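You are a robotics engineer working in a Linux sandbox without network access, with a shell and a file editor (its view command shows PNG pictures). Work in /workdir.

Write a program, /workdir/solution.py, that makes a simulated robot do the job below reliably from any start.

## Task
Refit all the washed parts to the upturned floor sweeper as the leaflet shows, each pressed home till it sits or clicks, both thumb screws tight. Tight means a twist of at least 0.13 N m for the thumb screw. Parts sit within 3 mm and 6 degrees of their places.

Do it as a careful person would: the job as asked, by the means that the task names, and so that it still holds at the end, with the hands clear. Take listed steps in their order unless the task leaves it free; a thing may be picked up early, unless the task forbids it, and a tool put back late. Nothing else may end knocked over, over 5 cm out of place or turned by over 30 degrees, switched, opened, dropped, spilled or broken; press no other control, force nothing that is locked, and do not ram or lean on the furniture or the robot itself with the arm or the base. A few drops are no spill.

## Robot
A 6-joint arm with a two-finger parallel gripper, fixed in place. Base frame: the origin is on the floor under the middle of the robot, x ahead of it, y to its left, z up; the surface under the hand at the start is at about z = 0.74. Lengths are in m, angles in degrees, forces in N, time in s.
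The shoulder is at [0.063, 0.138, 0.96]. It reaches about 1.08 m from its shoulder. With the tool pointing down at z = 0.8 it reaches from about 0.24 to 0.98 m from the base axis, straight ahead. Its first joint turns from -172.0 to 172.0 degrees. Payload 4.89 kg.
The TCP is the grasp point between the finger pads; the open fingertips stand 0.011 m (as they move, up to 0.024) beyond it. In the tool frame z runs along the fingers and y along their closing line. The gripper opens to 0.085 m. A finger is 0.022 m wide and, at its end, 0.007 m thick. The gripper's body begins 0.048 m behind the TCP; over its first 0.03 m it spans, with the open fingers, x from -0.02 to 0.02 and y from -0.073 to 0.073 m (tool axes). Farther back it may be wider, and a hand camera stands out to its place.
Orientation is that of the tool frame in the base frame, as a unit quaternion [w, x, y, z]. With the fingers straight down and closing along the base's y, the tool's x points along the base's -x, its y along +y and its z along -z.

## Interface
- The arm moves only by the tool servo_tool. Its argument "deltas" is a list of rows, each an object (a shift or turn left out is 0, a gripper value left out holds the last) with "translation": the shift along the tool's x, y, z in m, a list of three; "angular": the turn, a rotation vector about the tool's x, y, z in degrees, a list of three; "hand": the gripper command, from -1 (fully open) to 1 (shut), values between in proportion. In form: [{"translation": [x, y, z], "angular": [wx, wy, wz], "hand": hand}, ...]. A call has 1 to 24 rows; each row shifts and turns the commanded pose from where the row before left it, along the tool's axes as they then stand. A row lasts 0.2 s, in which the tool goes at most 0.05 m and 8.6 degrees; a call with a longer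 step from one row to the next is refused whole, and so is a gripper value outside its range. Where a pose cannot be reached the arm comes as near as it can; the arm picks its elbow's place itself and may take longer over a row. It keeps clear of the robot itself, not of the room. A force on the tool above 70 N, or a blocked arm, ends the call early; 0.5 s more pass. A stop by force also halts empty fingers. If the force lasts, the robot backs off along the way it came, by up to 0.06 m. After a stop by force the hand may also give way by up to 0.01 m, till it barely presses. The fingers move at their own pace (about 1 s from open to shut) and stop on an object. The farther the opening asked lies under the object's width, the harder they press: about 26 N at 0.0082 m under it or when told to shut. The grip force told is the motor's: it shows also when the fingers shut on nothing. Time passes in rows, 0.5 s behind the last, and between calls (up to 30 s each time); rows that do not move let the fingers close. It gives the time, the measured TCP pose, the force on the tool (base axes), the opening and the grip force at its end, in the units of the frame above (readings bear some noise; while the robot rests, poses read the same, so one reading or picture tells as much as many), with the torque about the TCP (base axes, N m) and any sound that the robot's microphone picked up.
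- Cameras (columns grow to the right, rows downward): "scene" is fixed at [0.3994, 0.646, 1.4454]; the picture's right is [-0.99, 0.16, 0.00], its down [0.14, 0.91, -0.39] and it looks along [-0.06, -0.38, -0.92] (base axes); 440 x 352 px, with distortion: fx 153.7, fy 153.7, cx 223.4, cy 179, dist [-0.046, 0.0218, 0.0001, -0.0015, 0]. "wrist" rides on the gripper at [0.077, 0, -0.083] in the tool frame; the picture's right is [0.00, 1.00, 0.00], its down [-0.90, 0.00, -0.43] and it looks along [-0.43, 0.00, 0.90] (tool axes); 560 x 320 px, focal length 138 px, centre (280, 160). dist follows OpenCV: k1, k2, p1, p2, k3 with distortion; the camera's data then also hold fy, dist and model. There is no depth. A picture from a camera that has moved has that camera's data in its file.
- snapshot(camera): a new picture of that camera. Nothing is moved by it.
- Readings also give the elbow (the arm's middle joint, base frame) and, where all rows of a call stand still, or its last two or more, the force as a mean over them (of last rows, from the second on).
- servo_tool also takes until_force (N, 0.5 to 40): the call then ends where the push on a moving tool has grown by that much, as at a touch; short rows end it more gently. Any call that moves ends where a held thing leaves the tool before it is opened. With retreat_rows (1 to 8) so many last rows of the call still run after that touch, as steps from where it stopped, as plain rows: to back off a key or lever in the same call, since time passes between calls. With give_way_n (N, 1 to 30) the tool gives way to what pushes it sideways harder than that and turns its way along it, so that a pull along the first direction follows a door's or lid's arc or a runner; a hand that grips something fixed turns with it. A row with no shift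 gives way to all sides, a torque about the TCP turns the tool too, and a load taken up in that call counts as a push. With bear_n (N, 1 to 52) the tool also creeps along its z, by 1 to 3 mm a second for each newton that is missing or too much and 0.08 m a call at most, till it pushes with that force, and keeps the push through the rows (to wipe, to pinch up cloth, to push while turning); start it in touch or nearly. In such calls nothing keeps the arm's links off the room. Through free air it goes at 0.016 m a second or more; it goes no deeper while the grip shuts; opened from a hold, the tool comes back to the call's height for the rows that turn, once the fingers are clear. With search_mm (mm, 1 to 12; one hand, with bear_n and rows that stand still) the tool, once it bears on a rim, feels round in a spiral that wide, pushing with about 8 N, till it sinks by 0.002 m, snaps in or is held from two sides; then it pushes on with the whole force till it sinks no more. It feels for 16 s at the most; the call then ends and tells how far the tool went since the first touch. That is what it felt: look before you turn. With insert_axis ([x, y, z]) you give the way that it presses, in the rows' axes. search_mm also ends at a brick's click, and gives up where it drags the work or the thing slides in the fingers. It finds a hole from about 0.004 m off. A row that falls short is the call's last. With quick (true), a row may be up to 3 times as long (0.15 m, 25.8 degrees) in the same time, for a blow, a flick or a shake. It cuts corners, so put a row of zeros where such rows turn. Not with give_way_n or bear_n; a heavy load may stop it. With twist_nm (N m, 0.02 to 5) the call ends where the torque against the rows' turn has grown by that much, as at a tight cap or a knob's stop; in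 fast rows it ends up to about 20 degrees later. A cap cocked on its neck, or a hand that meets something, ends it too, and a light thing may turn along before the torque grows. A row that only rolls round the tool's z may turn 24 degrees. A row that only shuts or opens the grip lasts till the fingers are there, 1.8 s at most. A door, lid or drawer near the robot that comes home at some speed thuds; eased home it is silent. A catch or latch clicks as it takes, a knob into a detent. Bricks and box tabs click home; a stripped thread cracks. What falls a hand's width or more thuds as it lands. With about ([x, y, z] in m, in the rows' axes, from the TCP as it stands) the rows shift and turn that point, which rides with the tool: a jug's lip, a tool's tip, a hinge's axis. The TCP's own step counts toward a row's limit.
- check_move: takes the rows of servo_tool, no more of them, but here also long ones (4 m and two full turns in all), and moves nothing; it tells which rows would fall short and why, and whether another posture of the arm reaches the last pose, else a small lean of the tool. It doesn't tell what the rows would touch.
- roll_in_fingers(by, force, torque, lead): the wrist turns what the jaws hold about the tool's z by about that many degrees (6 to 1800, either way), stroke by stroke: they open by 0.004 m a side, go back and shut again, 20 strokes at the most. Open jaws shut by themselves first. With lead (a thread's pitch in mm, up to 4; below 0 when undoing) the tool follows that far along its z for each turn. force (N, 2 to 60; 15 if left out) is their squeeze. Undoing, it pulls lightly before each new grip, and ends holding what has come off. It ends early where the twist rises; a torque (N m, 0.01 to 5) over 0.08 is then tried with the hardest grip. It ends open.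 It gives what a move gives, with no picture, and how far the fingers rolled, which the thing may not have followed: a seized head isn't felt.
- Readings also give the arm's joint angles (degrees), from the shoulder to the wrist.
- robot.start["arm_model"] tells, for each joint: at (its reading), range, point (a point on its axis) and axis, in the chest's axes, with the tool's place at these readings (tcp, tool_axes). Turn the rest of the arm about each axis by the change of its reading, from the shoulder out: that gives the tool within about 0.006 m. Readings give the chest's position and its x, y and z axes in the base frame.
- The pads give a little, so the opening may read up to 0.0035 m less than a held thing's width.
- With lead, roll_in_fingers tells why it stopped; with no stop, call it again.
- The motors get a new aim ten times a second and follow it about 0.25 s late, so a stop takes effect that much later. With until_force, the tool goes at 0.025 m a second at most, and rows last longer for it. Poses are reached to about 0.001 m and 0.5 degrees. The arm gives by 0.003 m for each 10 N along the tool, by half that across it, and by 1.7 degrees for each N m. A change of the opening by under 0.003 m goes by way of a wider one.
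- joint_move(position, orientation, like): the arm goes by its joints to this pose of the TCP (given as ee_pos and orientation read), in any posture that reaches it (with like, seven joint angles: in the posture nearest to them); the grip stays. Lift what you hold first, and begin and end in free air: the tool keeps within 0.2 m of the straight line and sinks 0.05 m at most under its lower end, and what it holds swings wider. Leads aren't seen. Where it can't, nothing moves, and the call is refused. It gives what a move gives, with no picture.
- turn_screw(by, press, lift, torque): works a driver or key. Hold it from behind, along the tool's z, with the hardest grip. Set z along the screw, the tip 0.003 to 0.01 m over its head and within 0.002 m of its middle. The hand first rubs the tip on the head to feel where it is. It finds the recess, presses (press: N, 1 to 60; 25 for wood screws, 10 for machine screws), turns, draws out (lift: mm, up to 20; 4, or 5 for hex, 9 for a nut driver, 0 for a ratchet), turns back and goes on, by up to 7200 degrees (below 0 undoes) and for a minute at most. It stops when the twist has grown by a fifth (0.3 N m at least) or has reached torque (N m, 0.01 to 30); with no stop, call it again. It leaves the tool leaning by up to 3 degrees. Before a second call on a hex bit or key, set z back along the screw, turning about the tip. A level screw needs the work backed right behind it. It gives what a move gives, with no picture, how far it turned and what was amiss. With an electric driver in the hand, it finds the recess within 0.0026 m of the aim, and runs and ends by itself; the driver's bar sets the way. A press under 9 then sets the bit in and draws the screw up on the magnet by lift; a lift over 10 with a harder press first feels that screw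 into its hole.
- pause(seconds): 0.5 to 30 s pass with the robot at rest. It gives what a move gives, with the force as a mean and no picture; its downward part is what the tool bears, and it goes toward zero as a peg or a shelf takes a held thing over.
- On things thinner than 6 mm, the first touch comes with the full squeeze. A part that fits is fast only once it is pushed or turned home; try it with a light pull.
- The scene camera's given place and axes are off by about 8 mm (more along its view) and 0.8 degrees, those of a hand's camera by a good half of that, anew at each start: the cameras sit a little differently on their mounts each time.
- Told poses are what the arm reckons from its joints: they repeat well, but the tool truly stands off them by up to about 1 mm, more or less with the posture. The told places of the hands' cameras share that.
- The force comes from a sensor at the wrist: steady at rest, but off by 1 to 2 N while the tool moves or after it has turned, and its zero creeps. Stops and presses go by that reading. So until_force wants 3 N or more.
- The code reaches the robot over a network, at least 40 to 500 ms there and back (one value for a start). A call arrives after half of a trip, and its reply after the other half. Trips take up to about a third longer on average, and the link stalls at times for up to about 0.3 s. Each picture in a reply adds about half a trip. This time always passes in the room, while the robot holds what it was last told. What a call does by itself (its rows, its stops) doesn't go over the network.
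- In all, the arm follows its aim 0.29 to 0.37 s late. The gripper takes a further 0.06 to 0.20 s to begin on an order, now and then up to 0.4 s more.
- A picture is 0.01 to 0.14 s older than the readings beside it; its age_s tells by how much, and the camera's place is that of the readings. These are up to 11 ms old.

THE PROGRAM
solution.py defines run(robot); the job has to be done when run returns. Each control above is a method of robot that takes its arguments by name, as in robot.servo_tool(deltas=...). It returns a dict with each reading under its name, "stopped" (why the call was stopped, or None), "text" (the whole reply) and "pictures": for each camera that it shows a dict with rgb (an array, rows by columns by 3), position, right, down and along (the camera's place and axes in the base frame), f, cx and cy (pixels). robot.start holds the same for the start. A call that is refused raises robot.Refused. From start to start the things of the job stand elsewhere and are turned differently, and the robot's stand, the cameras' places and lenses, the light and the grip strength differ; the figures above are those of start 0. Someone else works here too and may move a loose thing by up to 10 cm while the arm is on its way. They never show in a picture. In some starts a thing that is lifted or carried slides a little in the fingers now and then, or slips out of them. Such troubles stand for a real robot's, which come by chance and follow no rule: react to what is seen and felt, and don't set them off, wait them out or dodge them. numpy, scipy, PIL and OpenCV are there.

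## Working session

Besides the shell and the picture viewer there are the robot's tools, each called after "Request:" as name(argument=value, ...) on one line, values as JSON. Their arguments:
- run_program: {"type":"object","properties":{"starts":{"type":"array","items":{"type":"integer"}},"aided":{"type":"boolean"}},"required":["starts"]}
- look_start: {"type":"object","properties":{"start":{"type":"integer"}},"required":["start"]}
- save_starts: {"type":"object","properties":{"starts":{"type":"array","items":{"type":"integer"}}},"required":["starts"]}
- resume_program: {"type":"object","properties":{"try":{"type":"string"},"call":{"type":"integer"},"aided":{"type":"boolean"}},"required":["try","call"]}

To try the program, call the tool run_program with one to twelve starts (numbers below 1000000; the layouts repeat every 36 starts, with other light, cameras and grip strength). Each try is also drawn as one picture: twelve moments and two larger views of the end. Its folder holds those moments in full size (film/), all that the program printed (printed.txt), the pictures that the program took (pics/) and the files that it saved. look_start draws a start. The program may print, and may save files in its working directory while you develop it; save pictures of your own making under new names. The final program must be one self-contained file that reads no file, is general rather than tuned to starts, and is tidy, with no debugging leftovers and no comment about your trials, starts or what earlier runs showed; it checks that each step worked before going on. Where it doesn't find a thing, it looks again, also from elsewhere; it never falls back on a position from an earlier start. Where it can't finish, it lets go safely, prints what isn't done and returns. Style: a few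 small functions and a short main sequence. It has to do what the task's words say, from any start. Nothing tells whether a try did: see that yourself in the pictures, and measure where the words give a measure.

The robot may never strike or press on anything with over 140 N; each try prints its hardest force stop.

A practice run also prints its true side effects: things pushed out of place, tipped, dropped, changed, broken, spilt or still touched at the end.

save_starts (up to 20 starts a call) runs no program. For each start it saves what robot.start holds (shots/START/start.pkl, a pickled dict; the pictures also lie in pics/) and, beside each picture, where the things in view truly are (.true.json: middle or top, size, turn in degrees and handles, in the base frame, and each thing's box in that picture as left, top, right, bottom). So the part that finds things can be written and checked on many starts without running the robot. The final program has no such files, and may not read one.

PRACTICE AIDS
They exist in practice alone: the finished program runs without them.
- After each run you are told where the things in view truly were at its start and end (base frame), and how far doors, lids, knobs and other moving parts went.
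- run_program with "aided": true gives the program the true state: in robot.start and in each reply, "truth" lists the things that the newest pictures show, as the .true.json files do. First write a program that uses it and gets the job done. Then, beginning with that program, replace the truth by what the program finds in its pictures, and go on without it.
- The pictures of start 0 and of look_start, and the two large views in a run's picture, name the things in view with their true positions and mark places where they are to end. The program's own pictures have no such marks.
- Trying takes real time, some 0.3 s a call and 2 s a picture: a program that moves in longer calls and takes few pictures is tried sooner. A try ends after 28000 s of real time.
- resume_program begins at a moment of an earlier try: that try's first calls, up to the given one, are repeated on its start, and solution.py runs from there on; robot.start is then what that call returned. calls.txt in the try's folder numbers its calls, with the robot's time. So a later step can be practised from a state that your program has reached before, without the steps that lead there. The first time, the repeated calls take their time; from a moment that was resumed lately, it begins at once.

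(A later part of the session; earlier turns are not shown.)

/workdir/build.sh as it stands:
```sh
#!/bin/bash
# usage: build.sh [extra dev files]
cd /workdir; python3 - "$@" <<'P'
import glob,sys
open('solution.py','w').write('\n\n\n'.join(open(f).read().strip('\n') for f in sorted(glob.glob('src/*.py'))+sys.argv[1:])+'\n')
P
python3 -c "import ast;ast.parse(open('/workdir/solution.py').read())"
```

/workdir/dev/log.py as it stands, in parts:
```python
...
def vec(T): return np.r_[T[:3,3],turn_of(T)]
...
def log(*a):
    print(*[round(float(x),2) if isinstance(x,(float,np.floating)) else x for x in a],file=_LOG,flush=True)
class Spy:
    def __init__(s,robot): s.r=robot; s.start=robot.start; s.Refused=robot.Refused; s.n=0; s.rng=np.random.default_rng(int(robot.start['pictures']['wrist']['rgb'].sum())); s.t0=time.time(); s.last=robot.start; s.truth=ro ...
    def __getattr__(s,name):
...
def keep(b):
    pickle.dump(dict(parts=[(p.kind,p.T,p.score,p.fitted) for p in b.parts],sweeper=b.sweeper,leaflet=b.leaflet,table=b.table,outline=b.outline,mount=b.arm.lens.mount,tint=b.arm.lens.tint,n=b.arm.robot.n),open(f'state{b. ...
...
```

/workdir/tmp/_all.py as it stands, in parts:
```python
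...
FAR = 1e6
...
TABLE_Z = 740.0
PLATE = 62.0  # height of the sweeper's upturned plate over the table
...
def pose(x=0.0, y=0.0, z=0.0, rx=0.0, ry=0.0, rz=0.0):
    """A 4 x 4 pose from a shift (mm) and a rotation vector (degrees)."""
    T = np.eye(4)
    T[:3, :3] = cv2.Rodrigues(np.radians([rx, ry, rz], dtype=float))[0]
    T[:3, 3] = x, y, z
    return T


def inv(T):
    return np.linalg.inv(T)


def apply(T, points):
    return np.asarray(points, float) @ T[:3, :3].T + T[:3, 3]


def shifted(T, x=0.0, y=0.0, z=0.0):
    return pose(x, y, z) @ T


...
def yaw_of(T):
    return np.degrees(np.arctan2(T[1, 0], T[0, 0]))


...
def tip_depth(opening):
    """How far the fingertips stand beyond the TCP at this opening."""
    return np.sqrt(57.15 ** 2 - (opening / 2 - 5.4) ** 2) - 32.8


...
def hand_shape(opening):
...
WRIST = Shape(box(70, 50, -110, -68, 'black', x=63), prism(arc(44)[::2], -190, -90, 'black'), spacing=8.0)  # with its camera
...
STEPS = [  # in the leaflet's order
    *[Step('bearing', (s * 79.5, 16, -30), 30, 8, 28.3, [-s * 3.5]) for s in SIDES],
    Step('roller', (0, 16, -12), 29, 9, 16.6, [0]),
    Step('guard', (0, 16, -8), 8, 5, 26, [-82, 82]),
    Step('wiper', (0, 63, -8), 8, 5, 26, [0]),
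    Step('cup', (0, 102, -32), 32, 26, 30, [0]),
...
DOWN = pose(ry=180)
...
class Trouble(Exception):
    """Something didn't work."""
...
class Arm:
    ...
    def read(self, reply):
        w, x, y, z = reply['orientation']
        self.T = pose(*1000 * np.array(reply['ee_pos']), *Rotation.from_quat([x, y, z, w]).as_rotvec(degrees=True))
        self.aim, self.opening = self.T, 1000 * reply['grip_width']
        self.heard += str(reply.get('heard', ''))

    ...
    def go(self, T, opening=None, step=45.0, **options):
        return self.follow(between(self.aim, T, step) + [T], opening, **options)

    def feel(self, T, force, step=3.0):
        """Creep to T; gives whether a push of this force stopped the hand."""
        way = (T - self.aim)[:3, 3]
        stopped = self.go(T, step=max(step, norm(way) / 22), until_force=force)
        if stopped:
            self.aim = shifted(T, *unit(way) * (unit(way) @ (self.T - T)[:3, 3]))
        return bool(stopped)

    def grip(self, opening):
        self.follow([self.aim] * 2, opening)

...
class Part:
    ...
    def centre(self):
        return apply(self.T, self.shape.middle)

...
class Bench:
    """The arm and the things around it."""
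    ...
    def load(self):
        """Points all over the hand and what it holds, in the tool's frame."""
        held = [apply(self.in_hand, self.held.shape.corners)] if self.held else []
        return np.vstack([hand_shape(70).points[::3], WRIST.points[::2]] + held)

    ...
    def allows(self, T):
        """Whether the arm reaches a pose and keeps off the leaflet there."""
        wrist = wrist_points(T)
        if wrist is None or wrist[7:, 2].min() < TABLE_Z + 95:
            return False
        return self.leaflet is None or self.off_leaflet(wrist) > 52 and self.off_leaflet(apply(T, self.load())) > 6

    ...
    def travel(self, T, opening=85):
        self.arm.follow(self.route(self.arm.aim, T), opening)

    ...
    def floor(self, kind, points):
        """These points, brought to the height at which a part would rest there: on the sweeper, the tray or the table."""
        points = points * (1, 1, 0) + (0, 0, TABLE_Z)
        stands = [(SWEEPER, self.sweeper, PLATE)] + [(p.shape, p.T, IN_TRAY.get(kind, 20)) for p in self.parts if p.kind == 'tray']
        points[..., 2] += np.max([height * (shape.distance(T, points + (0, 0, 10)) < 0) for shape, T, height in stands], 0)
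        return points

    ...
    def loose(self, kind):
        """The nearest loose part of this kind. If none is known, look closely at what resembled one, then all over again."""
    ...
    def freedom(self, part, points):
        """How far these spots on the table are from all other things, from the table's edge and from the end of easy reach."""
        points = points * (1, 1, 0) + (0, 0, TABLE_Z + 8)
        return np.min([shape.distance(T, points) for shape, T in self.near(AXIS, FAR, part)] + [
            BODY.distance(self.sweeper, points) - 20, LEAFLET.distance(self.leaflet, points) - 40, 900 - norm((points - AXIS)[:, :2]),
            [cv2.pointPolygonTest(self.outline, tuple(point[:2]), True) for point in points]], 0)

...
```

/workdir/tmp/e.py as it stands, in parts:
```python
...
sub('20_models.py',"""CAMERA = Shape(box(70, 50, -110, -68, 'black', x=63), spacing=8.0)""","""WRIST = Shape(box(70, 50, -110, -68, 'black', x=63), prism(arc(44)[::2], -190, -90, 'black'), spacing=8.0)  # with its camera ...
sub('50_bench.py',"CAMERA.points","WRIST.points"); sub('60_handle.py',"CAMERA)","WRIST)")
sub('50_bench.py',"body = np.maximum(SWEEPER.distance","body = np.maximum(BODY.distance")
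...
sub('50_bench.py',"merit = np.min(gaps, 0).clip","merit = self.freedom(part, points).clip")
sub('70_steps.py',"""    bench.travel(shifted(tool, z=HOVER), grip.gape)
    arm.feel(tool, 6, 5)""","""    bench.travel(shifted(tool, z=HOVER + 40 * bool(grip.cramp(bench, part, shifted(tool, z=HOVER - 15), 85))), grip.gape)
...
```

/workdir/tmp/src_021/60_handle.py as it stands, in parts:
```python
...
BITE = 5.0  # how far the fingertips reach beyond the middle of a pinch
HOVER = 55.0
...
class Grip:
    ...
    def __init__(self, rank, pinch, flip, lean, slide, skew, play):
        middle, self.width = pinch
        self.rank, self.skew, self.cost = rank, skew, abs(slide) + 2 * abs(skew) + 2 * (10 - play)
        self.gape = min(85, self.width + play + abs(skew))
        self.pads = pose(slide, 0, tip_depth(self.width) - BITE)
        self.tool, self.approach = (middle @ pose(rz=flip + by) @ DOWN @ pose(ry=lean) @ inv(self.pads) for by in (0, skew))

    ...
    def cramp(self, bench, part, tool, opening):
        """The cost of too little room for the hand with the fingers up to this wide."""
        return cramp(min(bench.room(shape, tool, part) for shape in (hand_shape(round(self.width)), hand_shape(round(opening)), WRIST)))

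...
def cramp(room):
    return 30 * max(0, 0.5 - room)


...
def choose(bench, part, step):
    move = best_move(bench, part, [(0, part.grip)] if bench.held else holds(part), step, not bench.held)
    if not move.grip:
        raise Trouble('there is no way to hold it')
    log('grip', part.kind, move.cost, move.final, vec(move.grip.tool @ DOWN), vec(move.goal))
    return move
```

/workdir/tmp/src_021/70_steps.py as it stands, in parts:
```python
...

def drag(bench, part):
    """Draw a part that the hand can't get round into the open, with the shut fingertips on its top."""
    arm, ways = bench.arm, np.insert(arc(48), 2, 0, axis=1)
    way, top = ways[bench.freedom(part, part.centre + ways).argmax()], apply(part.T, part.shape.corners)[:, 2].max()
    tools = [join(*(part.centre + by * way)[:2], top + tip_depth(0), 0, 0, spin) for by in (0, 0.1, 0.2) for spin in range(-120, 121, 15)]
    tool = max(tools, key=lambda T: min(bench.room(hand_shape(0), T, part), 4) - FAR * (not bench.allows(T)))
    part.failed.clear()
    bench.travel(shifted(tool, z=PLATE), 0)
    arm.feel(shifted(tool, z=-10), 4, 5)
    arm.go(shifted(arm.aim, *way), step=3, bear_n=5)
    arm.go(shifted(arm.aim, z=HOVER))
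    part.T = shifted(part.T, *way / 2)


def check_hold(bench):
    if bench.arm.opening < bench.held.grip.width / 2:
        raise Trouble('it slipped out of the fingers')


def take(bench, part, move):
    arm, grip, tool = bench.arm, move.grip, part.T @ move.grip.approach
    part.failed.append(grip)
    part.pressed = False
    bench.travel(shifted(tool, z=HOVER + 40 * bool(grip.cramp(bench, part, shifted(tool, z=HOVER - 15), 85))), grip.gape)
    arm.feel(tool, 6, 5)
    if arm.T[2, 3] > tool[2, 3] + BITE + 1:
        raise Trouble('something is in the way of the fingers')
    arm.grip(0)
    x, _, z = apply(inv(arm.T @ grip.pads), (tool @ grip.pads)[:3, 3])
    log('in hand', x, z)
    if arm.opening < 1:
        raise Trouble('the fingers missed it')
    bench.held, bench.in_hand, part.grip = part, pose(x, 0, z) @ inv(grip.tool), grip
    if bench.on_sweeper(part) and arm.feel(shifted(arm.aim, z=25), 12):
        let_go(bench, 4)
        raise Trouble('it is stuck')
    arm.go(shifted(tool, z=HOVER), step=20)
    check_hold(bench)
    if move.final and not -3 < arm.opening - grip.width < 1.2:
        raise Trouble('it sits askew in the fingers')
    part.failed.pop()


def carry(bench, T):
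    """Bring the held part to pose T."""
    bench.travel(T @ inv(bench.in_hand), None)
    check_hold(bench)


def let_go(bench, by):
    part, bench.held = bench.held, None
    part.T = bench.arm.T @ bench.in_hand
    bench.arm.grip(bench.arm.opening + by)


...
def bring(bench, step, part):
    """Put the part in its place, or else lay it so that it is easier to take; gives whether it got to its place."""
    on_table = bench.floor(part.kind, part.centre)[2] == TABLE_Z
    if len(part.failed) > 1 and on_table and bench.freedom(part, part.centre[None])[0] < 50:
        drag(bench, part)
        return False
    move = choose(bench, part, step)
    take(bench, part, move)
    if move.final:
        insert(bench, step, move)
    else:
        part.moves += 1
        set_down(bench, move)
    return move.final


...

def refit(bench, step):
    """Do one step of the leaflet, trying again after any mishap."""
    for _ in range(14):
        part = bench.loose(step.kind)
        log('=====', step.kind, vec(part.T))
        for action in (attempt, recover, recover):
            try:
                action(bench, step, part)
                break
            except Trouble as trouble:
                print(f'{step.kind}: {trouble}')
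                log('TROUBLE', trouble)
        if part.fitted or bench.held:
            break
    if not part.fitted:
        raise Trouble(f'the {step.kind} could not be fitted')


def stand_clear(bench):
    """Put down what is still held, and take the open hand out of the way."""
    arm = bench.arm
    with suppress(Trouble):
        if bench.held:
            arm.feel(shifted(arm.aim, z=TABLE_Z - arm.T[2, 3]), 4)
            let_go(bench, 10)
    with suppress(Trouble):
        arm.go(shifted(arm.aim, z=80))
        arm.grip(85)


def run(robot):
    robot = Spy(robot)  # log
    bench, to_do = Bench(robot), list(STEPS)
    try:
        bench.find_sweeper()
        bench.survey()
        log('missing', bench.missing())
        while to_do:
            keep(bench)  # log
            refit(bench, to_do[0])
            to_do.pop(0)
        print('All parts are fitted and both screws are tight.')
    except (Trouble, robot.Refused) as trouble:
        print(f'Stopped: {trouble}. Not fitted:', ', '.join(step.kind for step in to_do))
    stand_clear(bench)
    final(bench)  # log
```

View /workdir/tmp/a.png

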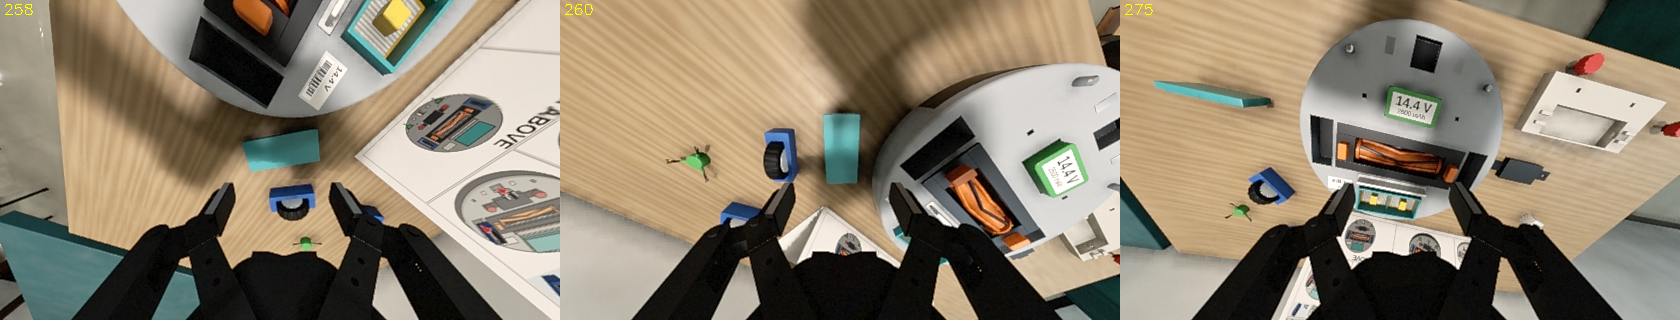

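```bash
cd /workdir && ./py - <<'E'
from dev.sub import *
sub('70_steps.py','''def check_hold(bench):
    if bench.arm.opening < bench.held.grip.width / 2:
        raise Trouble('it slipped out of the fingers')


''','')
sub('70_steps.py','''    if arm.opening < 1:
        raise Trouble('the fingers missed it')''','''    if arm.opening < grip.width / 2:
        arm.grip(grip.gape)
        raise Trouble('the fingers missed it')''')
sub('70_steps.py','''    check_hold(bench)
    if move.final and not -3 < arm.opening - grip.width < 1.2:
        raise Trouble('it sits askew in the fingers')''','''    if arm.opening < grip.width / 2 or move.final and not -3 < arm.opening - grip.width < 1.2:
        raise Trouble('it does not sit well in the fingers')''')
sub('70_steps.py','''    bench.travel(T @ inv(bench.in_hand), None)
    check_hold(bench)
''','''    before = bench.arm.opening
    bench.travel(T @ inv(bench.in_hand), None)
    if bench.arm.opening < before / 2:
        raise Trouble('it slipped out of the fingers')
''')
sub('60_handle.py','tip_depth(self.width) - BITE)','tip_depth(self.width + 0.4 * abs(skew)) - BITE)')
s=open('src/70_steps.py').read()
a=s.index('def refit('); b=s.index('def run(')
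s=s[:a]+'''def stand_clear(bench):
    """Put down what is still held, and take the open hand out of the way."""
    arm = bench.arm
    if bench.held:
        with suppress(Trouble):
            arm.feel(shifted(arm.aim, z=TABLE_Z - arm.T[2, 3]), 4)
        let_go(bench, 10)
    with suppress(Trouble):
        arm.go(shifted(arm.aim, z=80))
        arm.grip(85)


def refit(bench, step):
    """Do one step of the leaflet, trying again after any mishap."""
    for _ in range(14):
        part = bench.loose(step.kind)
        log('=====', step.kind, vec(part.T))
        for action in (attempt, recover, recover):
            try:
                action(bench, step, part)
                break
            except Trouble as trouble:
                print(f'{step.kind}: {trouble}')
                log('TROUBLE', trouble)
        else:
            stand_clear(bench)
        if part.fitted:
            return
    raise Trouble(f'the {step.kind} could not be fitted')


'''+s[b:]
open('src/70_steps.py','w').write(s)
E
./trb 021_start46 1 8 14; python3 dev/stat.py '021_*' | cut -c1-260
```

```text
 #155 11 p [487.5 787.2 855.2] F [1.1 -0.1 1.6] w 84.8 
 #157 18 p [487.8 787.1 855.] F [1.1 0.5 4.9] w 84.8 
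recheck battery 1.71 [0.03 -0.09 -0. -0. 0. -0.13] TRUE [-1.9 0.8 18.] yaw 0.5 tilt 0 foot -62
grip battery 16.03 True [-0. -6. 41.68 0. -0. 90.] [-0. -62. -26. 0. -0. 0.]
 #159 5 p [498.1 797.8 836.8] F [1.1 1.4 5.1] w 78.0 
 #160 13 {uf6} p [498.9 798.5 790.] F [-0.3 -0.7 2.] w 78.0 STOP13 
TROUBLE something is in the way of the fingers
 #161 6 p [498.4 798.5 814.9] F [0.1 -0.1 -0.2] w 78.0 
 #162 12 p [498.3 767.5 929.4] F [-0.5 -0.3 0.2] w 84.8 
 #164 15 p [481.4 777.5 929.5] F [-0.3 -0.7 -1.4] w 84.8 
 #166 15 p [464.1 786.5 929.4] F [-0.6 -1.4 -4.2] w 84.8 
recheck battery 1.67 [51.1 -10.68 0. 0. -0. -0.39] TRUE [-2.1 0.4 18.] yaw -0.1 tilt 0 foot -62
===== battery [548.16 806.14 740. 0. -0. 14.14]
 #168 22 p [527.4 772.4 855.8] F [-0.3 0. 0.2] w 84.8 
 #170 18 p [527.2 772.1 855.2] F [-0.1 -0.7 -3.] w 84.8 
recheck battery 1.67 [-0.15 -0.04 0. -0. 0. -0.22] TRUE [-2. 0.4 18.] yaw 0.1 tilt 0 foot -62
bearing -0.0 0.1 -0.3 -0.5 -0.3 -0.2 -0.5 -0.4 -0.1 -0.0 -0.2 -0.1 -0.2 -0.4 -0.1 -0.0 -0.1 -0.2 -0.2 -0.5 -0.4 -0.3 | search 46:2.5 61:2.5 | track 0.68 0.89
roller -0.0 -0.3 -0.1 -0.2 -0.3 0.0 -0.2 0.1 -0.1 -0.3 -0.2 0.1 | search | track 0.76 0.97
guard 0.3/0.4* -0.1/-0.2* 0.1/0.0* -0.0/0.1* 0.3/0.4* 0.0/0.1* 0.1/-0.1* 0.3/0.0* 0.0/0.1* -0.1/-0.1* 0.1/0.0* | search | track 0.66 0.95
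wiper 0.2* 0.1* 0.0* -0.3* 0.1* 0.0* -0.1* 0.3* 0.0* -0.2* 0.1* | search 46:2.5 | track 0.52 0.85
cup 0.2* -0.1* 0.0* -0.0* 0.0* 0.0* -0.0* 0.2* -0.1* 0.0* 0.0* | search | track 0.53 0.81
battery 0.2 -0.1 -0.1 -0.2 -0.0 -0.1 -0.3 0.2 -0.1 -0.4 0.1 | search | track 0.48 0.66
filter 0.3 0.3 -0.0 -0.1 0.1 -0.1 -0.3 -0.3 0.1 0.1 0.0 0.2 0.0 0.1 0.2 0.3 0.1 0.2 -0.2 -0.1 0.0 0.1 | search 51:2.5 51:2.5 | track 0.48 0.58
lid 0.1* -0.0* 0.1* -0.5* 1.1* -0.2* -0.2* 0.1* -0.5* 0.1* | search 33:2.5 64:2.5 | track 0.52 0.70
cover -0.2 -0.2 0.0 -0.4 0.1 -0.1 -0.2 0.2 -0.2 -0.3 | search 46:2.5 51:2.5 | track 0.48 0.64
screw 0.3 0.2 -0.2 -0.1 -0.1 0.1 -0.2 -0.4 0.1 0.2 -0.0 -0.1 -0.1 -0.3 0.2 0.1 -0.3 -0.2 0.0 0.1 | search 61:2.5 | track 0.43 0.59
caster 0.0* -0.2* -0.2* -0.4* -0.1* -0.4* -0.7* 0.1* -0.5* -0.1* | search | track 0.52 0.83
wheel 0.1* 0.2* 0.1* 0.1* -0.1* 0.1* 0.2* 0.1* 0.1* 0.1* 0.0* 0.0* 0.1* 0.1* 0.3* 0.3* -0.1* 0.0* 0.3* -0.1* | search 51:2.5 61:2.5 | track 0.40 0.51
brush 0.3* 0.1* 0.0* -0.3* -0.1* -0.1* -0.4* -0.4* 0.1* 0.1* -0.1* -0.2* -0.3* -0.5* 0.2* 0.2* -0.3* -0.3* -0.1* -0.1* | search 61:2.5 64:2.5 67:2.5 | track 0.45 0.54
screw search 61:2.5
```

```bash
cd /workdir && ls dev; cat dev/resume*.py 2>/dev/null; ls runs/020_start51/state*; grep -n "TROUBLE\|=====" runs/020_start51/log.txt | head -20; grep -n "def bench_at" -A12 dev/lib.py
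```

```text
base0.py
bodycal.py
lib.py
log.py
mfit.py
sfm.py
stat.py
sub.py
survey.py
t1.py
t_att.py
t_close.py
t_col.py
t_cup.py
t_cup2.py
t_hand.py
t_hand2.py
t_out.py
t_plan.py
t_right.py
t_slide.py
t_survey.py
t_track.py
t_x.py
upset.py
vw.py
x1.py
runs/020_start51/state036.pkl
runs/020_start51/state054.pkl
runs/020_start51/state073.pkl
runs/020_start51/state092.pkl
runs/020_start51/state119.pkl
57:===== bearing [352.59 686.37 740.     0.    -0.   100.97]
84:===== bearing [403.05 758.47 740.     0.     0.   153.1 ]
112:===== roller [200.51 524.74 762.15  -0.     0.   135.3 ]
147:===== guard [601.    46.43 740.    -0.    -0.   121.41]
177:===== wiper [665.14 272.81 740.     0.     0.    43.67]
190:TROUBLE it slipped out of the fingers
199:===== wiper [632.41 308.01 747.9   94.95  47.23  37.41]
208:TROUBLE something is in the way of the fingers
217:===== wiper [632.41 308.39 747.9   94.94  47.26  37.43]
226:TROUBLE something is in the way of the fingers
235:===== wiper [632.45 308.16 747.9   94.93  47.3   37.46]
244:TROUBLE something is in the way of the fingers
253:===== wiper [632.49 308.2  747.9   94.95  47.24  37.42]
262:TROUBLE something is in the way of the fingers
272:===== wiper [632.53 308.36 747.9   94.93  47.29  37.45]
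281:TROUBLE something is in the way of the fingers
290:===== wiper [632.26 308.35 747.9   94.93  47.28  37.45]
299:TROUBLE something is in the way of the fingers
308:===== wiper [632.39 308.29 747.9   94.93  47.3   37.46]
317:TROUBLE something is in the way of the fingers
54:def bench_at(run,n,L=None):
55-    f=[f for f in sorted(glob.glob(run+'/state*.pkl')) if int(re.findall(r'\d+',f)[-1])<=n][-1]; d=pickle.load(open(f,'rb'))
56-    b=Bench.__new__(Bench); b.held=None; b.parts=[]; b.hunches=[]
57-    for k,T,s,fit in d['parts']: p=Part(k,T,s); p.fitted=fit; b.parts.append(p)
58-    for k in('sweeper','leaflet','table','outline'): setattr(b,k,d[k])
59-    return b
60-def true_of(v,kind,T):
61-    ts=[t for t in v.truth or [] if NAMES.get(t['name'])==kind]
62-    return min(ts,key=lambda t:norm(np.array(t['centre'])*1000-T[:3,3])) if ts else None
63-def snaps(run): return sorted(int(re.findall(r'\d+',f)[-1]) for f in glob.glob(run+'/v*.pkl'))
64-def all_truth(V):
65-    ts={}
66-    for v in V:
```

```bash
cd /workdir && sed -n 186,202p runs/020_start51/log.txt | cut -c1-150; sed -n 126,138p runs/020_start51/calls.txt | cut -c1-120
cat > dev/resume.py <<'E'
def run(robot):
    robot=Spy(robot); robot.n=RESUME_N; bench=Bench(robot)
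    d=pickle.load(open(RESUME_STATE,'rb'))
    for k,T,s,fit in d['parts']: p=Part(k,T,s); p.fitted=fit; bench.parts.append(p)
    for k in('sweeper','leaflet','table','outline'): setattr(bench,k,d[k])
    bench.arm.lens.mount,bench.arm.lens.tint=d['mount'],d['tint']
    done=sum(p.fitted for p in bench.parts)
    try:
        if RESUME_AT:
            part=bench.loose(STEPS[done].kind); part.T=pose(*RESUME_AT)
        for step in STEPS[done:done+RESUME_STEPS]:
            keep(bench); refit(bench,step)
    except Trouble as t: print('Stopped',t)
    stand_clear(bench)
E
cat > tmp/r.py <<'E'
RESUME_STATE='/workdir/runs/020_start51/state119.pkl'; RESUME_N=135; RESUME_AT=(632.41,308.01,747.9,94.95,47.23,37.41); RESUME_STEPS=1
E
sed -i "s/int(robot.start\['pictures'\]\['wrist'\]\['rgb'\].sum())/int(sum(p['rgb'].sum() for k,p in robot.start.get('pictures',{}).items() if k=='wrist'))/" dev/log.py
bash build.sh dev/log.py dev/resume.py tmp/r.py
```

```text
  #126 servo 2  p [668.2 272.1 778.7] F [-0.5 -0.3  0.9] w 4.0 g 29.4  
in hand -0.02 0.45
  #127 servo 4  p [668.4 272.  833. ] F [-0.7 -0.4  0.2] w 4.0 g 29.7  
  #128 servo 20  p [634.4 275.7 875.3] F [-1.4 -0.3 -0.4] w 0.0 g 26.1 STOP7: the held thing left the tool 
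TROUBLE it slipped out of the fingers
  #129 servo 6  p [636.1 276.2 901.1] F [-0.7  0.5  0.6] w 0.0 g 26.3  
  #130 servo 14  p [655.1 262.8 930.6] F [ 0.  -2.2  0.6] w 85.2 g 0.0  
  #131 snap t=385
  #132 servo 15  p [627.4 272.3 930.7] F [-0.4  0.2 -0.1] w 85.2 g 0.1  
  #133 snap t=387
  #134 servo 15  p [637.  298.8 930.4] F [-3.1  2.6  0.3] w 85.2 g 0.1  
  #135 snap t=390
recheck wiper 1.44 [ 13.2   29.2    7.9  101.87  19.4   15.37] TRUE [ 1.6 -0.1 12.4] yaw 0.1 tilt 103 foot -66
===== wiper [632.41 308.01 747.9   94.95  47.23  37.41]
  #136 servo 5  p [639.5 303.1 855.6] F [-2.9  2.9  0.3] w 85.2 g 0.1  
  #137 snap t=393
  #138 servo 18  p [639.7 303.1 856. ] F [-0.5 -1.   0.8] w 85.2 g 0.0  
126 312.8 s servo_tool
127 314.3 s servo_tool
128 316.3 s servo_tool
129 318.3 s servo_tool
130 323.1 s servo_tool
131 323.2 s snapshot
132 327.1 s servo_tool
133 327.3 s snapshot
134 331.1 s servo_tool
135 331.2 s snapshot
136 334.2 s servo_tool
137 334.3 s snapshot
138 338.9 s servo_tool
```

Request:
resume_program(try="020_start51", call=134, aided=true)

```text
start 51: the program ran to its end; ended at 997 s after 168 calls; force stops 0; side effects: none; picture: runs/022_start51/film.png
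truly, at the start (base frame, m): floor sweeper body middle [0.472, 0.347, 0.776], turned 130.0 degrees; roller bearing middle [0.403, 0.76, 0.754], turned 154.0 degrees; roller bearing middle [0.352, 0.687, 0.754], turned 101.0 degrees; brush roller middle [0.199, 0.525, 0.762], turned -45.0 degrees; battery pack middle [0.255, 0.684, 0.758], turned -5.0 degrees; battery cover middle [0.337, 0.583, 0.747], turned 139.0 degrees; pleated filter middle [0.7, 0.171, 0.757], turned -35.0 degrees; pleated filter middle [0.395, 0.637, 0.757], turned -43.0 degrees; wheel unit middle [0.77, 0.351, 0.769], turned -41.0 degrees; corner brush middle [0.342, 0.8, 0.751], turned -94.0 degrees; thumb screw middle [0.171, 0.421, 0.756], turned 147.0 degrees; wheel unit middle [0.88, 0.47, 0.769], turned -55.0 degrees; corner brush middle [0.792, 0.008, 0.751], turned 34.0 degrees; thumb screw middle [0.041, 0.656, 0.756], turned 157.0 degrees; roller guard middle [0.602, 0.047, 0.753], turned 122.0 degrees; wiper strip middle [0.668, 0.273, 0.753], turned 44.0 degrees
truly, at the end (base frame, m): floor sweeper body middle [0.472, 0.347, 0.776], turned 130.0 degrees; brush roller middle [0.461, 0.338, 0.79], turned 130.0 degrees; battery pack middle [0.255, 0.684, 0.758], turned -5.0 degrees; battery cover middle [0.337, 0.583, 0.747], turned 139.0 degrees; pleated filter middle [0.7, 0.171, 0.757], turned -35.0 degrees; pleated filter middle [0.395, 0.637, 0.757], turned -43.0 degrees; wheel unit middle [0.771, 0.351, 0.77], turned -41.0 degrees; corner brush middle [0.342, 0.8, 0.751], turned -94.0 degrees; thumb screw middle [0.171, 0.421, 0.756], turned 147.0 degrees; wheel unit middle [0.88, 0.47, 0.769], turned -55.0 degrees; corner brush middle [0.792, 0.008, 0.751], turned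 34.0 degrees; thumb screw middle [0.041, 0.656, 0.756], turned 157.0 degrees; roller guard middle [0.46, 0.337, 0.807], turned 130.0 degrees; wiper strip middle [0.651, 0.304, 0.753], turned 42.0 degrees; front caster middle [0.208, 0.8, 0.761], turned 131.0 degrees; dust cup middle [0.854, 0.255, 0.762], turned -64.0 degrees
wiper: something is in the way of the fingers
wiper: something is in the way of the fingers
wiper: something is in the way of the fingers
wiper: something is in the way of the fingers
wiper: something is in the way of the fingers
wiper: something is in the way of the fingers
wiper: something is in the way of the fingers
wiper: something is in the way of the fingers
wiper: it slipped out of the fingers
wiper: it does not sit well in the fingers
Stopped the wiper could not be fitted
```

```bash
cd /workdir && ./lg runs/022_start51 | sed -E 's/ servo//; s/until_force: /uf/; s/ g [0-9.]+ ?/ /' | grep -E "=====|TROUBLE|grip|uf|bear" | cut -c1-150; ./show runs/022_start51 136 138
```

```text
===== wiper [632.41 308.01 747.9 94.95 47.23 37.41]
grip wiper 581.94 False [9.47 15.38 9.45 -95.62 35.47 -44.59] [592.94 94.59 799.65 107.46 -44.51 95.56]
 #141 13 {uf6} p [652. 303.7 803.] F [0.6 0.6 -1.] w 72.4 STOP5 
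TROUBLE something is in the way of the fingers
===== wiper [632.43 308.22 747.9 94.9 47.37 37.52]
grip wiper 595.5 False [9.92 15.74 9.36 -95.62 35.47 -44.59] [592.94 94.59 799.65 107.46 -44.51 95.56]
 #154 20 {uf6} p [651.6 305.9 813.2] F [0.5 0.7 -0.3] w 60.4 STOP11 
TROUBLE something is in the way of the fingers
===== wiper [632.47 308. 747.9 94.96 47.21 37.39]
 #167 16 {uf4} p [643.4 300.8 777.] F [-1.1 -0.1 0.8] w 0.0 STOP15 
 #168 18 {bear_n: 5} p [684.1 277.5 763.9] F [-4.1 1.5 6.9] w 0.0 
===== wiper [653.18 296.35 747.9 94.93 47.29 37.45]
grip wiper 578.3 False [9.92 15.74 9.36 -95.62 35.47 -44.59] [592.94 94.59 799.65 107.46 -44.51 95.56]
 #175 21 {uf6} p [654.4 305.1 810.6] F [1.4 -1. -0.2] w 60.4 STOP12 
TROUBLE something is in the way of the fingers
===== wiper [634.86 306.45 747.9 92.7 53.08 42.04]
grip wiper 581.91 False [9.47 15.38 9.45 -95.62 35.47 -44.59] [592.94 94.59 799.65 107.46 -44.51 95.56]
 #188 13 {uf6} p [655. 303.8 804.4] F [0.6 0.8 -1.] w 72.4 STOP5 
TROUBLE something is in the way of the fingers
===== wiper [635.04 306.18 747.9 92.68 53.13 42.08]
 #201 16 {uf4} p [642.7 302.6 777.] F [-0.2 0.4 0.7] w 0.0 STOP15 
 #202 18 {bear_n: 5} p [683.3 278.8 763.8] F [-3.5 1.3 5.4] w 0.0 
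===== wiper [655.69 294.77 747.9 92.67 53.16 42.1]
grip wiper 566.26 False [9.92 15.74 9.36 -95.62 35.47 -44.59] [592.94 94.59 799.65 107.46 -44.51 95.56]
 #209 20 {uf6} p [655.3 305.1 810.4] F [1.4 0.6 -0.1] w 60.0 STOP12 
TROUBLE something is in the way of the fingers
===== wiper [635.38 306.34 747.9 92.7 53.09 42.04]
grip wiper 581.92 False [9.47 15.38 9.45 -95.62 35.47 -44.59] [592.94 94.59 799.65 107.46 -44.51 95.56]
 #222 12 {uf6} p [655.3 304. 803.] F [1.8 -0.2 -1.6] w 72.0 STOP5 
TROUBLE something is in the way of the fingers
===== wiper [635.24 306.28 747.9 92.65 53.2 42.13]
 #235 16 {uf4} p [642.8 301.4 777.3] F [0.8 0.7 1.1] w 0.0 STOP15 
 #236 18 {bear_n: 5} p [683.2 278.6 763.8] F [-2.1 1.5 5.7] w 0.0 
===== wiper [656.13 294.61 747.9 92.68 53.13 42.08]
grip wiper 547.82 False [9.92 15.74 9.36 -95.62 35.47 -44.59] [592.94 94.59 799.65 107.46 -44.51 95.56]
 #243 20 {uf6} p [656. 304.5 809.5] F [2.5 -0.2 0.1] w 60.4 STOP12 
TROUBLE something is in the way of the fingers
===== wiper [636.08 305.63 747.9 92.66 53.18 42.12]
grip wiper 581.92 False [9.47 15.38 9.45 -95.62 35.47 -44.59] [592.94 94.59 799.65 107.46 -44.51 95.56]
 #256 12 {uf6} p [656. 303.4 773.5] F [0.8 -0.1 -0.7] w 72.4 STOP11 
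TROUBLE something is in the way of the fingers
===== wiper [636.17 305.91 747.9 92.69 53.1 42.06]
 #269 16 {uf4} p [643.8 301.5 777.] F [0.8 -0.2 0.5] w 0.0 STOP15 
 #270 18 {bear_n: 5} p [684.1 278.5 763.8] F [-2.7 1.4 4.5] w 0.0 
===== wiper [656.75 293.97 747.9 92.66 53.19 42.13]
grip wiper 546.88 False [9.92 15.74 9.36 -95.62 35.47 -44.59] [592.94 94.59 799.65 107.46 -44.51 95.56]
 #277 12 {uf6} p [660.8 302.2 760.5] F [0.4 1. 1.2] w 60.0 
TROUBLE it slipped out of the fingers
===== wiper [645.14 301.39 747.9 94.89 47.4 37.54]
grip wiper 513.76 False [10.29 16.05 9.3 -95.62 35.47 -44.59] [592.94 94.59 799.65 107.46 -44.51 95.56]
 #292 12 {uf6} p [662.6 300.4 762.3] F [-0.5 -0.6 1.7] w 48.0 
TROUBLE it does not sit well in the fingersTraceback (most recent call last):
  File "<stdin>", line 2, in <module>
  File "/workdir/dev/lib.py", line 27, in runview
    d=pickle.load(open(f'{run}/v{n:03d}.pkl','rb')); r=d['last']; w,x,y,z=r['orientation']
                  ~~~~^^^^^^^^^^^^^^^^^^^^^^^^^^^^
FileNotFoundError: [Errno 2] No such file or directory: 'runs/022_start51/v136.pkl'
```

View /workdir/tmp/a.png

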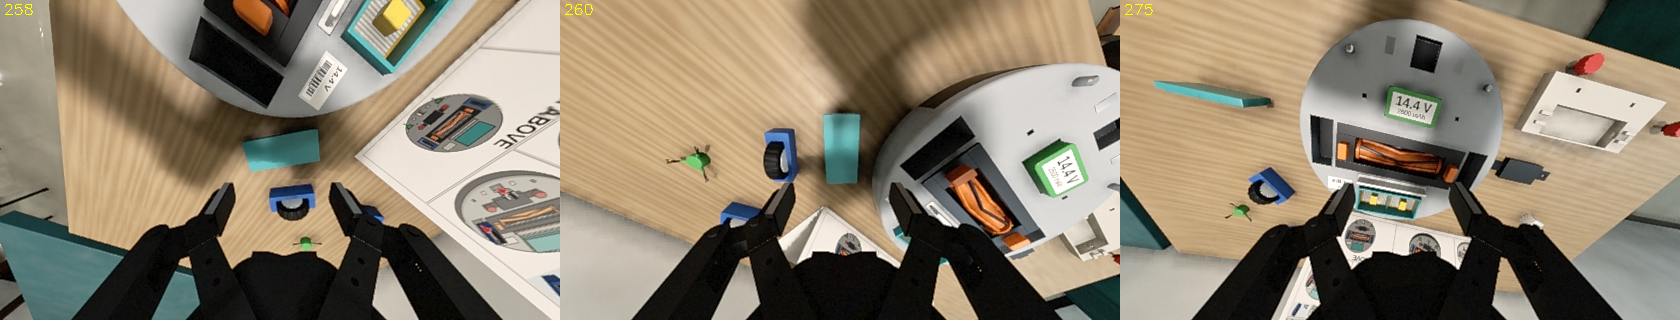

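```bash
cd /workdir && ./py - <<'E'
from dev.sub import *
s=open('src/70_steps.py').read()
a=s.index('def drag('); b=s.index('def take(')
s=s[:a]+'''def nudge(bench, part):
    """Push a part that the hand can't get round into the open, with the shut fingertips."""
    arm = bench.arm
    _, tool, way = min(pushes(bench, part), key=lambda push: push[0])
    log('nudge', _, vec(tool @ DOWN), way)
    part.failed.clear()
    bench.travel(shifted(tool, z=PLATE + 10), 0)
    if not arm.feel(tool, 6, 5):
        arm.feel(shifted(tool, *way), 10, 5)
        part.T = shifted(part.T, *0.7 * (arm.T - tool)[:2, 3])
    arm.go(shifted(arm.aim, *-0.05 * way[:2], HOVER))


'''+s[b:]
a=s.index("    on_table = bench.floor"); b=s.index("    take(bench, part, move)\n    if move.final")
s=s[:a]+'''    move = choose(bench, part, step)
    awkward = move.grip.cramp(bench, part, part.T @ move.grip.approach, move.grip.gape) + 40 * len(part.failed) > 100
    if awkward and bench.floor(part.kind, part.centre)[2] == TABLE_Z:
        nudge(bench, part)
        return False
'''+s[b:]
open('src/70_steps.py','w').write(s)
s=open('src/60_handle.py').read().rstrip('\n')+'''


def pushes(bench, part):
    """Ways to push a part along the table, through its middle: the cost, the tool's pose behind the part, and the shift."""
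    for yaw in range(0, 360, 15):
        frame = pose(*part.centre[:2], TABLE_Z + 5, rz=yaw_of(part.T) + yaw)
        along, across, _ = apply(inv(frame) @ part.T, part.shape.points).T
        behind, way = frame @ pose(along[abs(across) < 15].min() - 17), 85 * frame[:3, 0]
        crowding = cramp(bench.room(part.shape, shifted(part.T, *way[:2], 8), part)) / 10
        merit = bench.freedom(part, part.centre + way[None])[0] - crowding
        for turn, lean in product(range(0, 360, 90), (0, -20, 20)):
            tool = behind @ pose(rz=turn + 90) @ DOWN @ pose(ry=lean) @ pose(z=-tip_depth(0))
            path = [(tool, None), (shifted(tool, *way / 2), part), (shifted(tool, *way), part)]
            room = min(bench.room(shape, T, but) if bench.allows(T) else -FAR for shape in (hand_shape(0), WRIST) for T, but in path)
            yield cramp(room) - merit, tool, way
'''
open('src/60_handle.py','w').write(s)
E
sed -i 's/RESUME_N=135/RESUME_N=134/' tmp/r.py; bash build.sh dev/log.py dev/resume.py tmp/r.py; cat dev/upset.py
```

```text
def upset(bench,step,A):
    global rests,onward_cost
    part=bench.loose(step.kind); inspect(bench,part); keep_=rests,onward_cost
    A=shifted(A,*-apply(A,part.shape.middle)[:2],-apply(A,part.shape.corners)[:,2].min())
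    if abs(A[2,1])>.6 and step.kind in('wiper','cup'):
        move=choose(bench,part,step); take(bench,part,move); s=max(bench.free_spots(part),key=lambda s:min(sh.distance(T,s) for sh,T in bench.near(AXIS,FAR,part)))
        G=[pose(*s[:2],TABLE_Z+(8 if step.kind=='wiper' else 14),rz=y)@A for y in range(0,360,30)]
        G=max(G,key=lambda g:bench.room(hand_shape(70),g@inv(bench.in_hand),part)-99*(not bench.allows(g@inv(bench.in_hand)))-abs(split(g@inv(bench.in_hand))[5])/50)
        carry(bench,G); let_go(bench,30); bench.arm.go(shifted(bench.arm.aim@pose(z=-30),z=5)); bench.arm.go(shifted(bench.arm.aim,z=60)); part.T=part.shape.settled(part.T,TABLE_Z)
    else:
        rests=lambda b,p:[(cramp(b.room(p.shape,shifted(g,z=8),p)-7)+cramp(b.room(p.shape,shifted(g@pose(ry=68),z=40),p)-7),g) for s in b.free_spots(p) for y in range(0,360,45) for g in [pose(*s[:2],TABLE_Z,rz=y)@A]]
        bench.on_sweeper=lambda p:True
        move=best_move(bench,part,holds(part),step,False); del bench.on_sweeper; rests,onward_cost=keep_
        log('upset',step.kind,move.cost)
        if move.cost>260: return
        take(bench,part,move); set_down(bench,move)
    bench.search(part.centre)
UP={'guard':pose(ry=108),'wiper':pose(rx=45),'cup':pose(rx=56),'filter':pose(ry=112),'lid':pose(ry=108),'cover':pose(ry=108),'brush':pose(ry=112)@pose(rz=-30),'caster':pose(rx=100),'wheel':pose(ry=90)}
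STEPS[:]=[s for s in STEPS if s.kind in UP and s.place[0]>=0]
_refit=refit
def refit(bench,step):
    try: upset(bench,step,UP[step.kind])
    except Trouble as t:
        log('UPSET FAILED',t)
        if bench.held: recover(bench,step,bench.held)
    try: _refit(bench,step)
    except Trouble as t: print('FAILED',t)
```

Request:
resume_program(try="020_start51", call=134, aided=true)

```text
start 51: the program ran to its end; ended at 525 s after 55 calls; force stops 0; side effects: none; picture: runs/023_start51/film.png
truly, at the start (base frame, m): floor sweeper body middle [0.472, 0.347, 0.776], turned 130.0 degrees; roller bearing middle [0.403, 0.76, 0.754], turned 154.0 degrees; roller bearing middle [0.352, 0.687, 0.754], turned 101.0 degrees; brush roller middle [0.199, 0.525, 0.762], turned -45.0 degrees; battery pack middle [0.255, 0.684, 0.758], turned -5.0 degrees; battery cover middle [0.337, 0.583, 0.747], turned 139.0 degrees; pleated filter middle [0.7, 0.171, 0.757], turned -35.0 degrees; pleated filter middle [0.395, 0.637, 0.757], turned -43.0 degrees; wheel unit middle [0.77, 0.351, 0.769], turned -41.0 degrees; corner brush middle [0.342, 0.8, 0.751], turned -94.0 degrees; thumb screw middle [0.171, 0.421, 0.756], turned 147.0 degrees; wheel unit middle [0.88, 0.47, 0.769], turned -55.0 degrees; corner brush middle [0.792, 0.008, 0.751], turned 34.0 degrees; thumb screw middle [0.041, 0.656, 0.756], turned 157.0 degrees; roller guard middle [0.602, 0.047, 0.753], turned 122.0 degrees; wiper strip middle [0.668, 0.273, 0.753], turned 44.0 degrees
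truly, at the end (base frame, m): floor sweeper body middle [0.472, 0.347, 0.776], turned 130.0 degrees; brush roller middle [0.461, 0.338, 0.79], turned 130.0 degrees; battery pack middle [0.255, 0.684, 0.758], turned -5.0 degrees; battery cover middle [0.337, 0.583, 0.747], turned 139.0 degrees; pleated filter middle [0.7, 0.171, 0.757], turned -35.0 degrees; pleated filter middle [0.395, 0.637, 0.757], turned -43.0 degrees; wheel unit middle [0.77, 0.351, 0.769], turned -41.0 degrees; corner brush middle [0.342, 0.8, 0.751], turned -94.0 degrees; thumb screw middle [0.171, 0.421, 0.756], turned 147.0 degrees; wheel unit middle [0.88, 0.47, 0.769], turned -55.0 degrees; thumb screw middle [0.041, 0.656, 0.756], turned 157.0 degrees; roller guard middle [0.46, 0.337, 0.807], turned 130.0 degrees; wiper strip middle [0.424, 0.307, 0.807], turned -50.0 degrees; front caster middle [0.208, 0.8, 0.761], turned 131.0 degrees; dust cup middle [0.854, 0.255, 0.762], turned -64.0 degrees; dust cup lid middle [0.814, 0.133, 0.746], turned -68.0 degrees
```

```bash
cd /workdir && ./lg runs/023_start51 | sed -E 's/ servo//; s/until_force: /uf/; s/ g [0-9.]+ ?/ /' | grep -E "=====|TROUBLE|grip|uf|bear|nudge|recheck" | cut -c1-150
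```

```text
===== wiper [632.41 308.01 747.9 94.95 47.23 37.41]
recheck wiper 1.32 [0.31 -0.03 -0.12 0. -0.14 0.03] TRUE [1.3 -0. 12.5] yaw 0.2 tilt 103 foot -66
grip wiper 581.94 False [9.47 15.38 9.45 -95.62 35.47 -44.59] [592.94 94.59 799.65 107.46 -44.51 95.56]
nudge -43.37 [641.7 349.84 767.64 -1.35 19.97 7.67] [11.47 -84.22 0.]
 #140 16 {uf6} p [642.1 350. 767.4] F [-0.3 -0.4 -0.3] w 0.0 
 #141 19 {uf10} p [653.4 266.3 767.7] F [-0.4 1. 1.1] w 0.0 
===== wiper [640.68 249.85 747.9 95. 47.11 37.31]
recheck wiper 1.52 [12.02 1.92 8.15 -0. -1.3 0.31] TRUE [0.7 0.1 13.] yaw -0.4 tilt 103 foot -66
grip wiper 481.57 False [7.52 17.82 8.89 -98.29 28.46 -35.77] [592.94 94.59 799.65 107.46 -44.51 95.56]
 #148 12 {uf6} p [669.5 252.7 764.8] F [-0.6 -0.4 2.8] w 36.4 
 #152 12 {uf4} p [585.9 73.4 806.8] F [-0.6 0.1 0.] w 26.8 STOP12 
===== wiper [593.36 94.2 799.65 107.68 -44.25 95.75]
recheck wiper 1.46 [-0.02 0.87 -0.15 -2. -0. 0.24] TRUE [-0.1 -1.6 13.5] yaw 2.7 tilt 97 foot -64
grip wiper 213.14 False [10.96 0. 23.03 0. 50. 0.] [599.56 87.98 740. 0. 0. -45.]
 #161 12 {uf6} p [609.5 75.9 808.] F [-0.9 0.4 0.3] w 22.0 
 #166 12 {uf4} p [607.3 79.8 764.] F [-0.4 -0.8 0.8] w 12.0 STOP11 
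===== wiper [599.45 87.72 740. 0. -0. -45.09]
recheck wiper 1.08 [-0.26 -0.17 0. -0. 0. -0.28] TRUE [-0.3 1.5 13.] yaw 0.4 tilt 0 foot -62
grip wiper 0.03 True [-0. 0. 38.25 0. -0. 0.] [-0. 63. -8. 0. 0. 180.]
 #175 13 {uf6} p [598.9 87.7 778.2] F [0.7 0.2 0.7] w 14.0 
 #181 7 {uf5} p [424.7 305.8 833.4] F [-0.3 0.1 0.8] w 4.0 
 #186 7 {uf20} p [424.6 306.6 843.8] F [0.1 -0.1 1.3] w 0.0 STOP7 {heard: snap}
```

```bash
cd /workdir && sed -i 's/^QUICK=.*/QUICK=True; DROP=0.15/' dev/log.py && bash build.sh dev/log.py && cp -r src tmp/src_024
```

```text
(no output)
```

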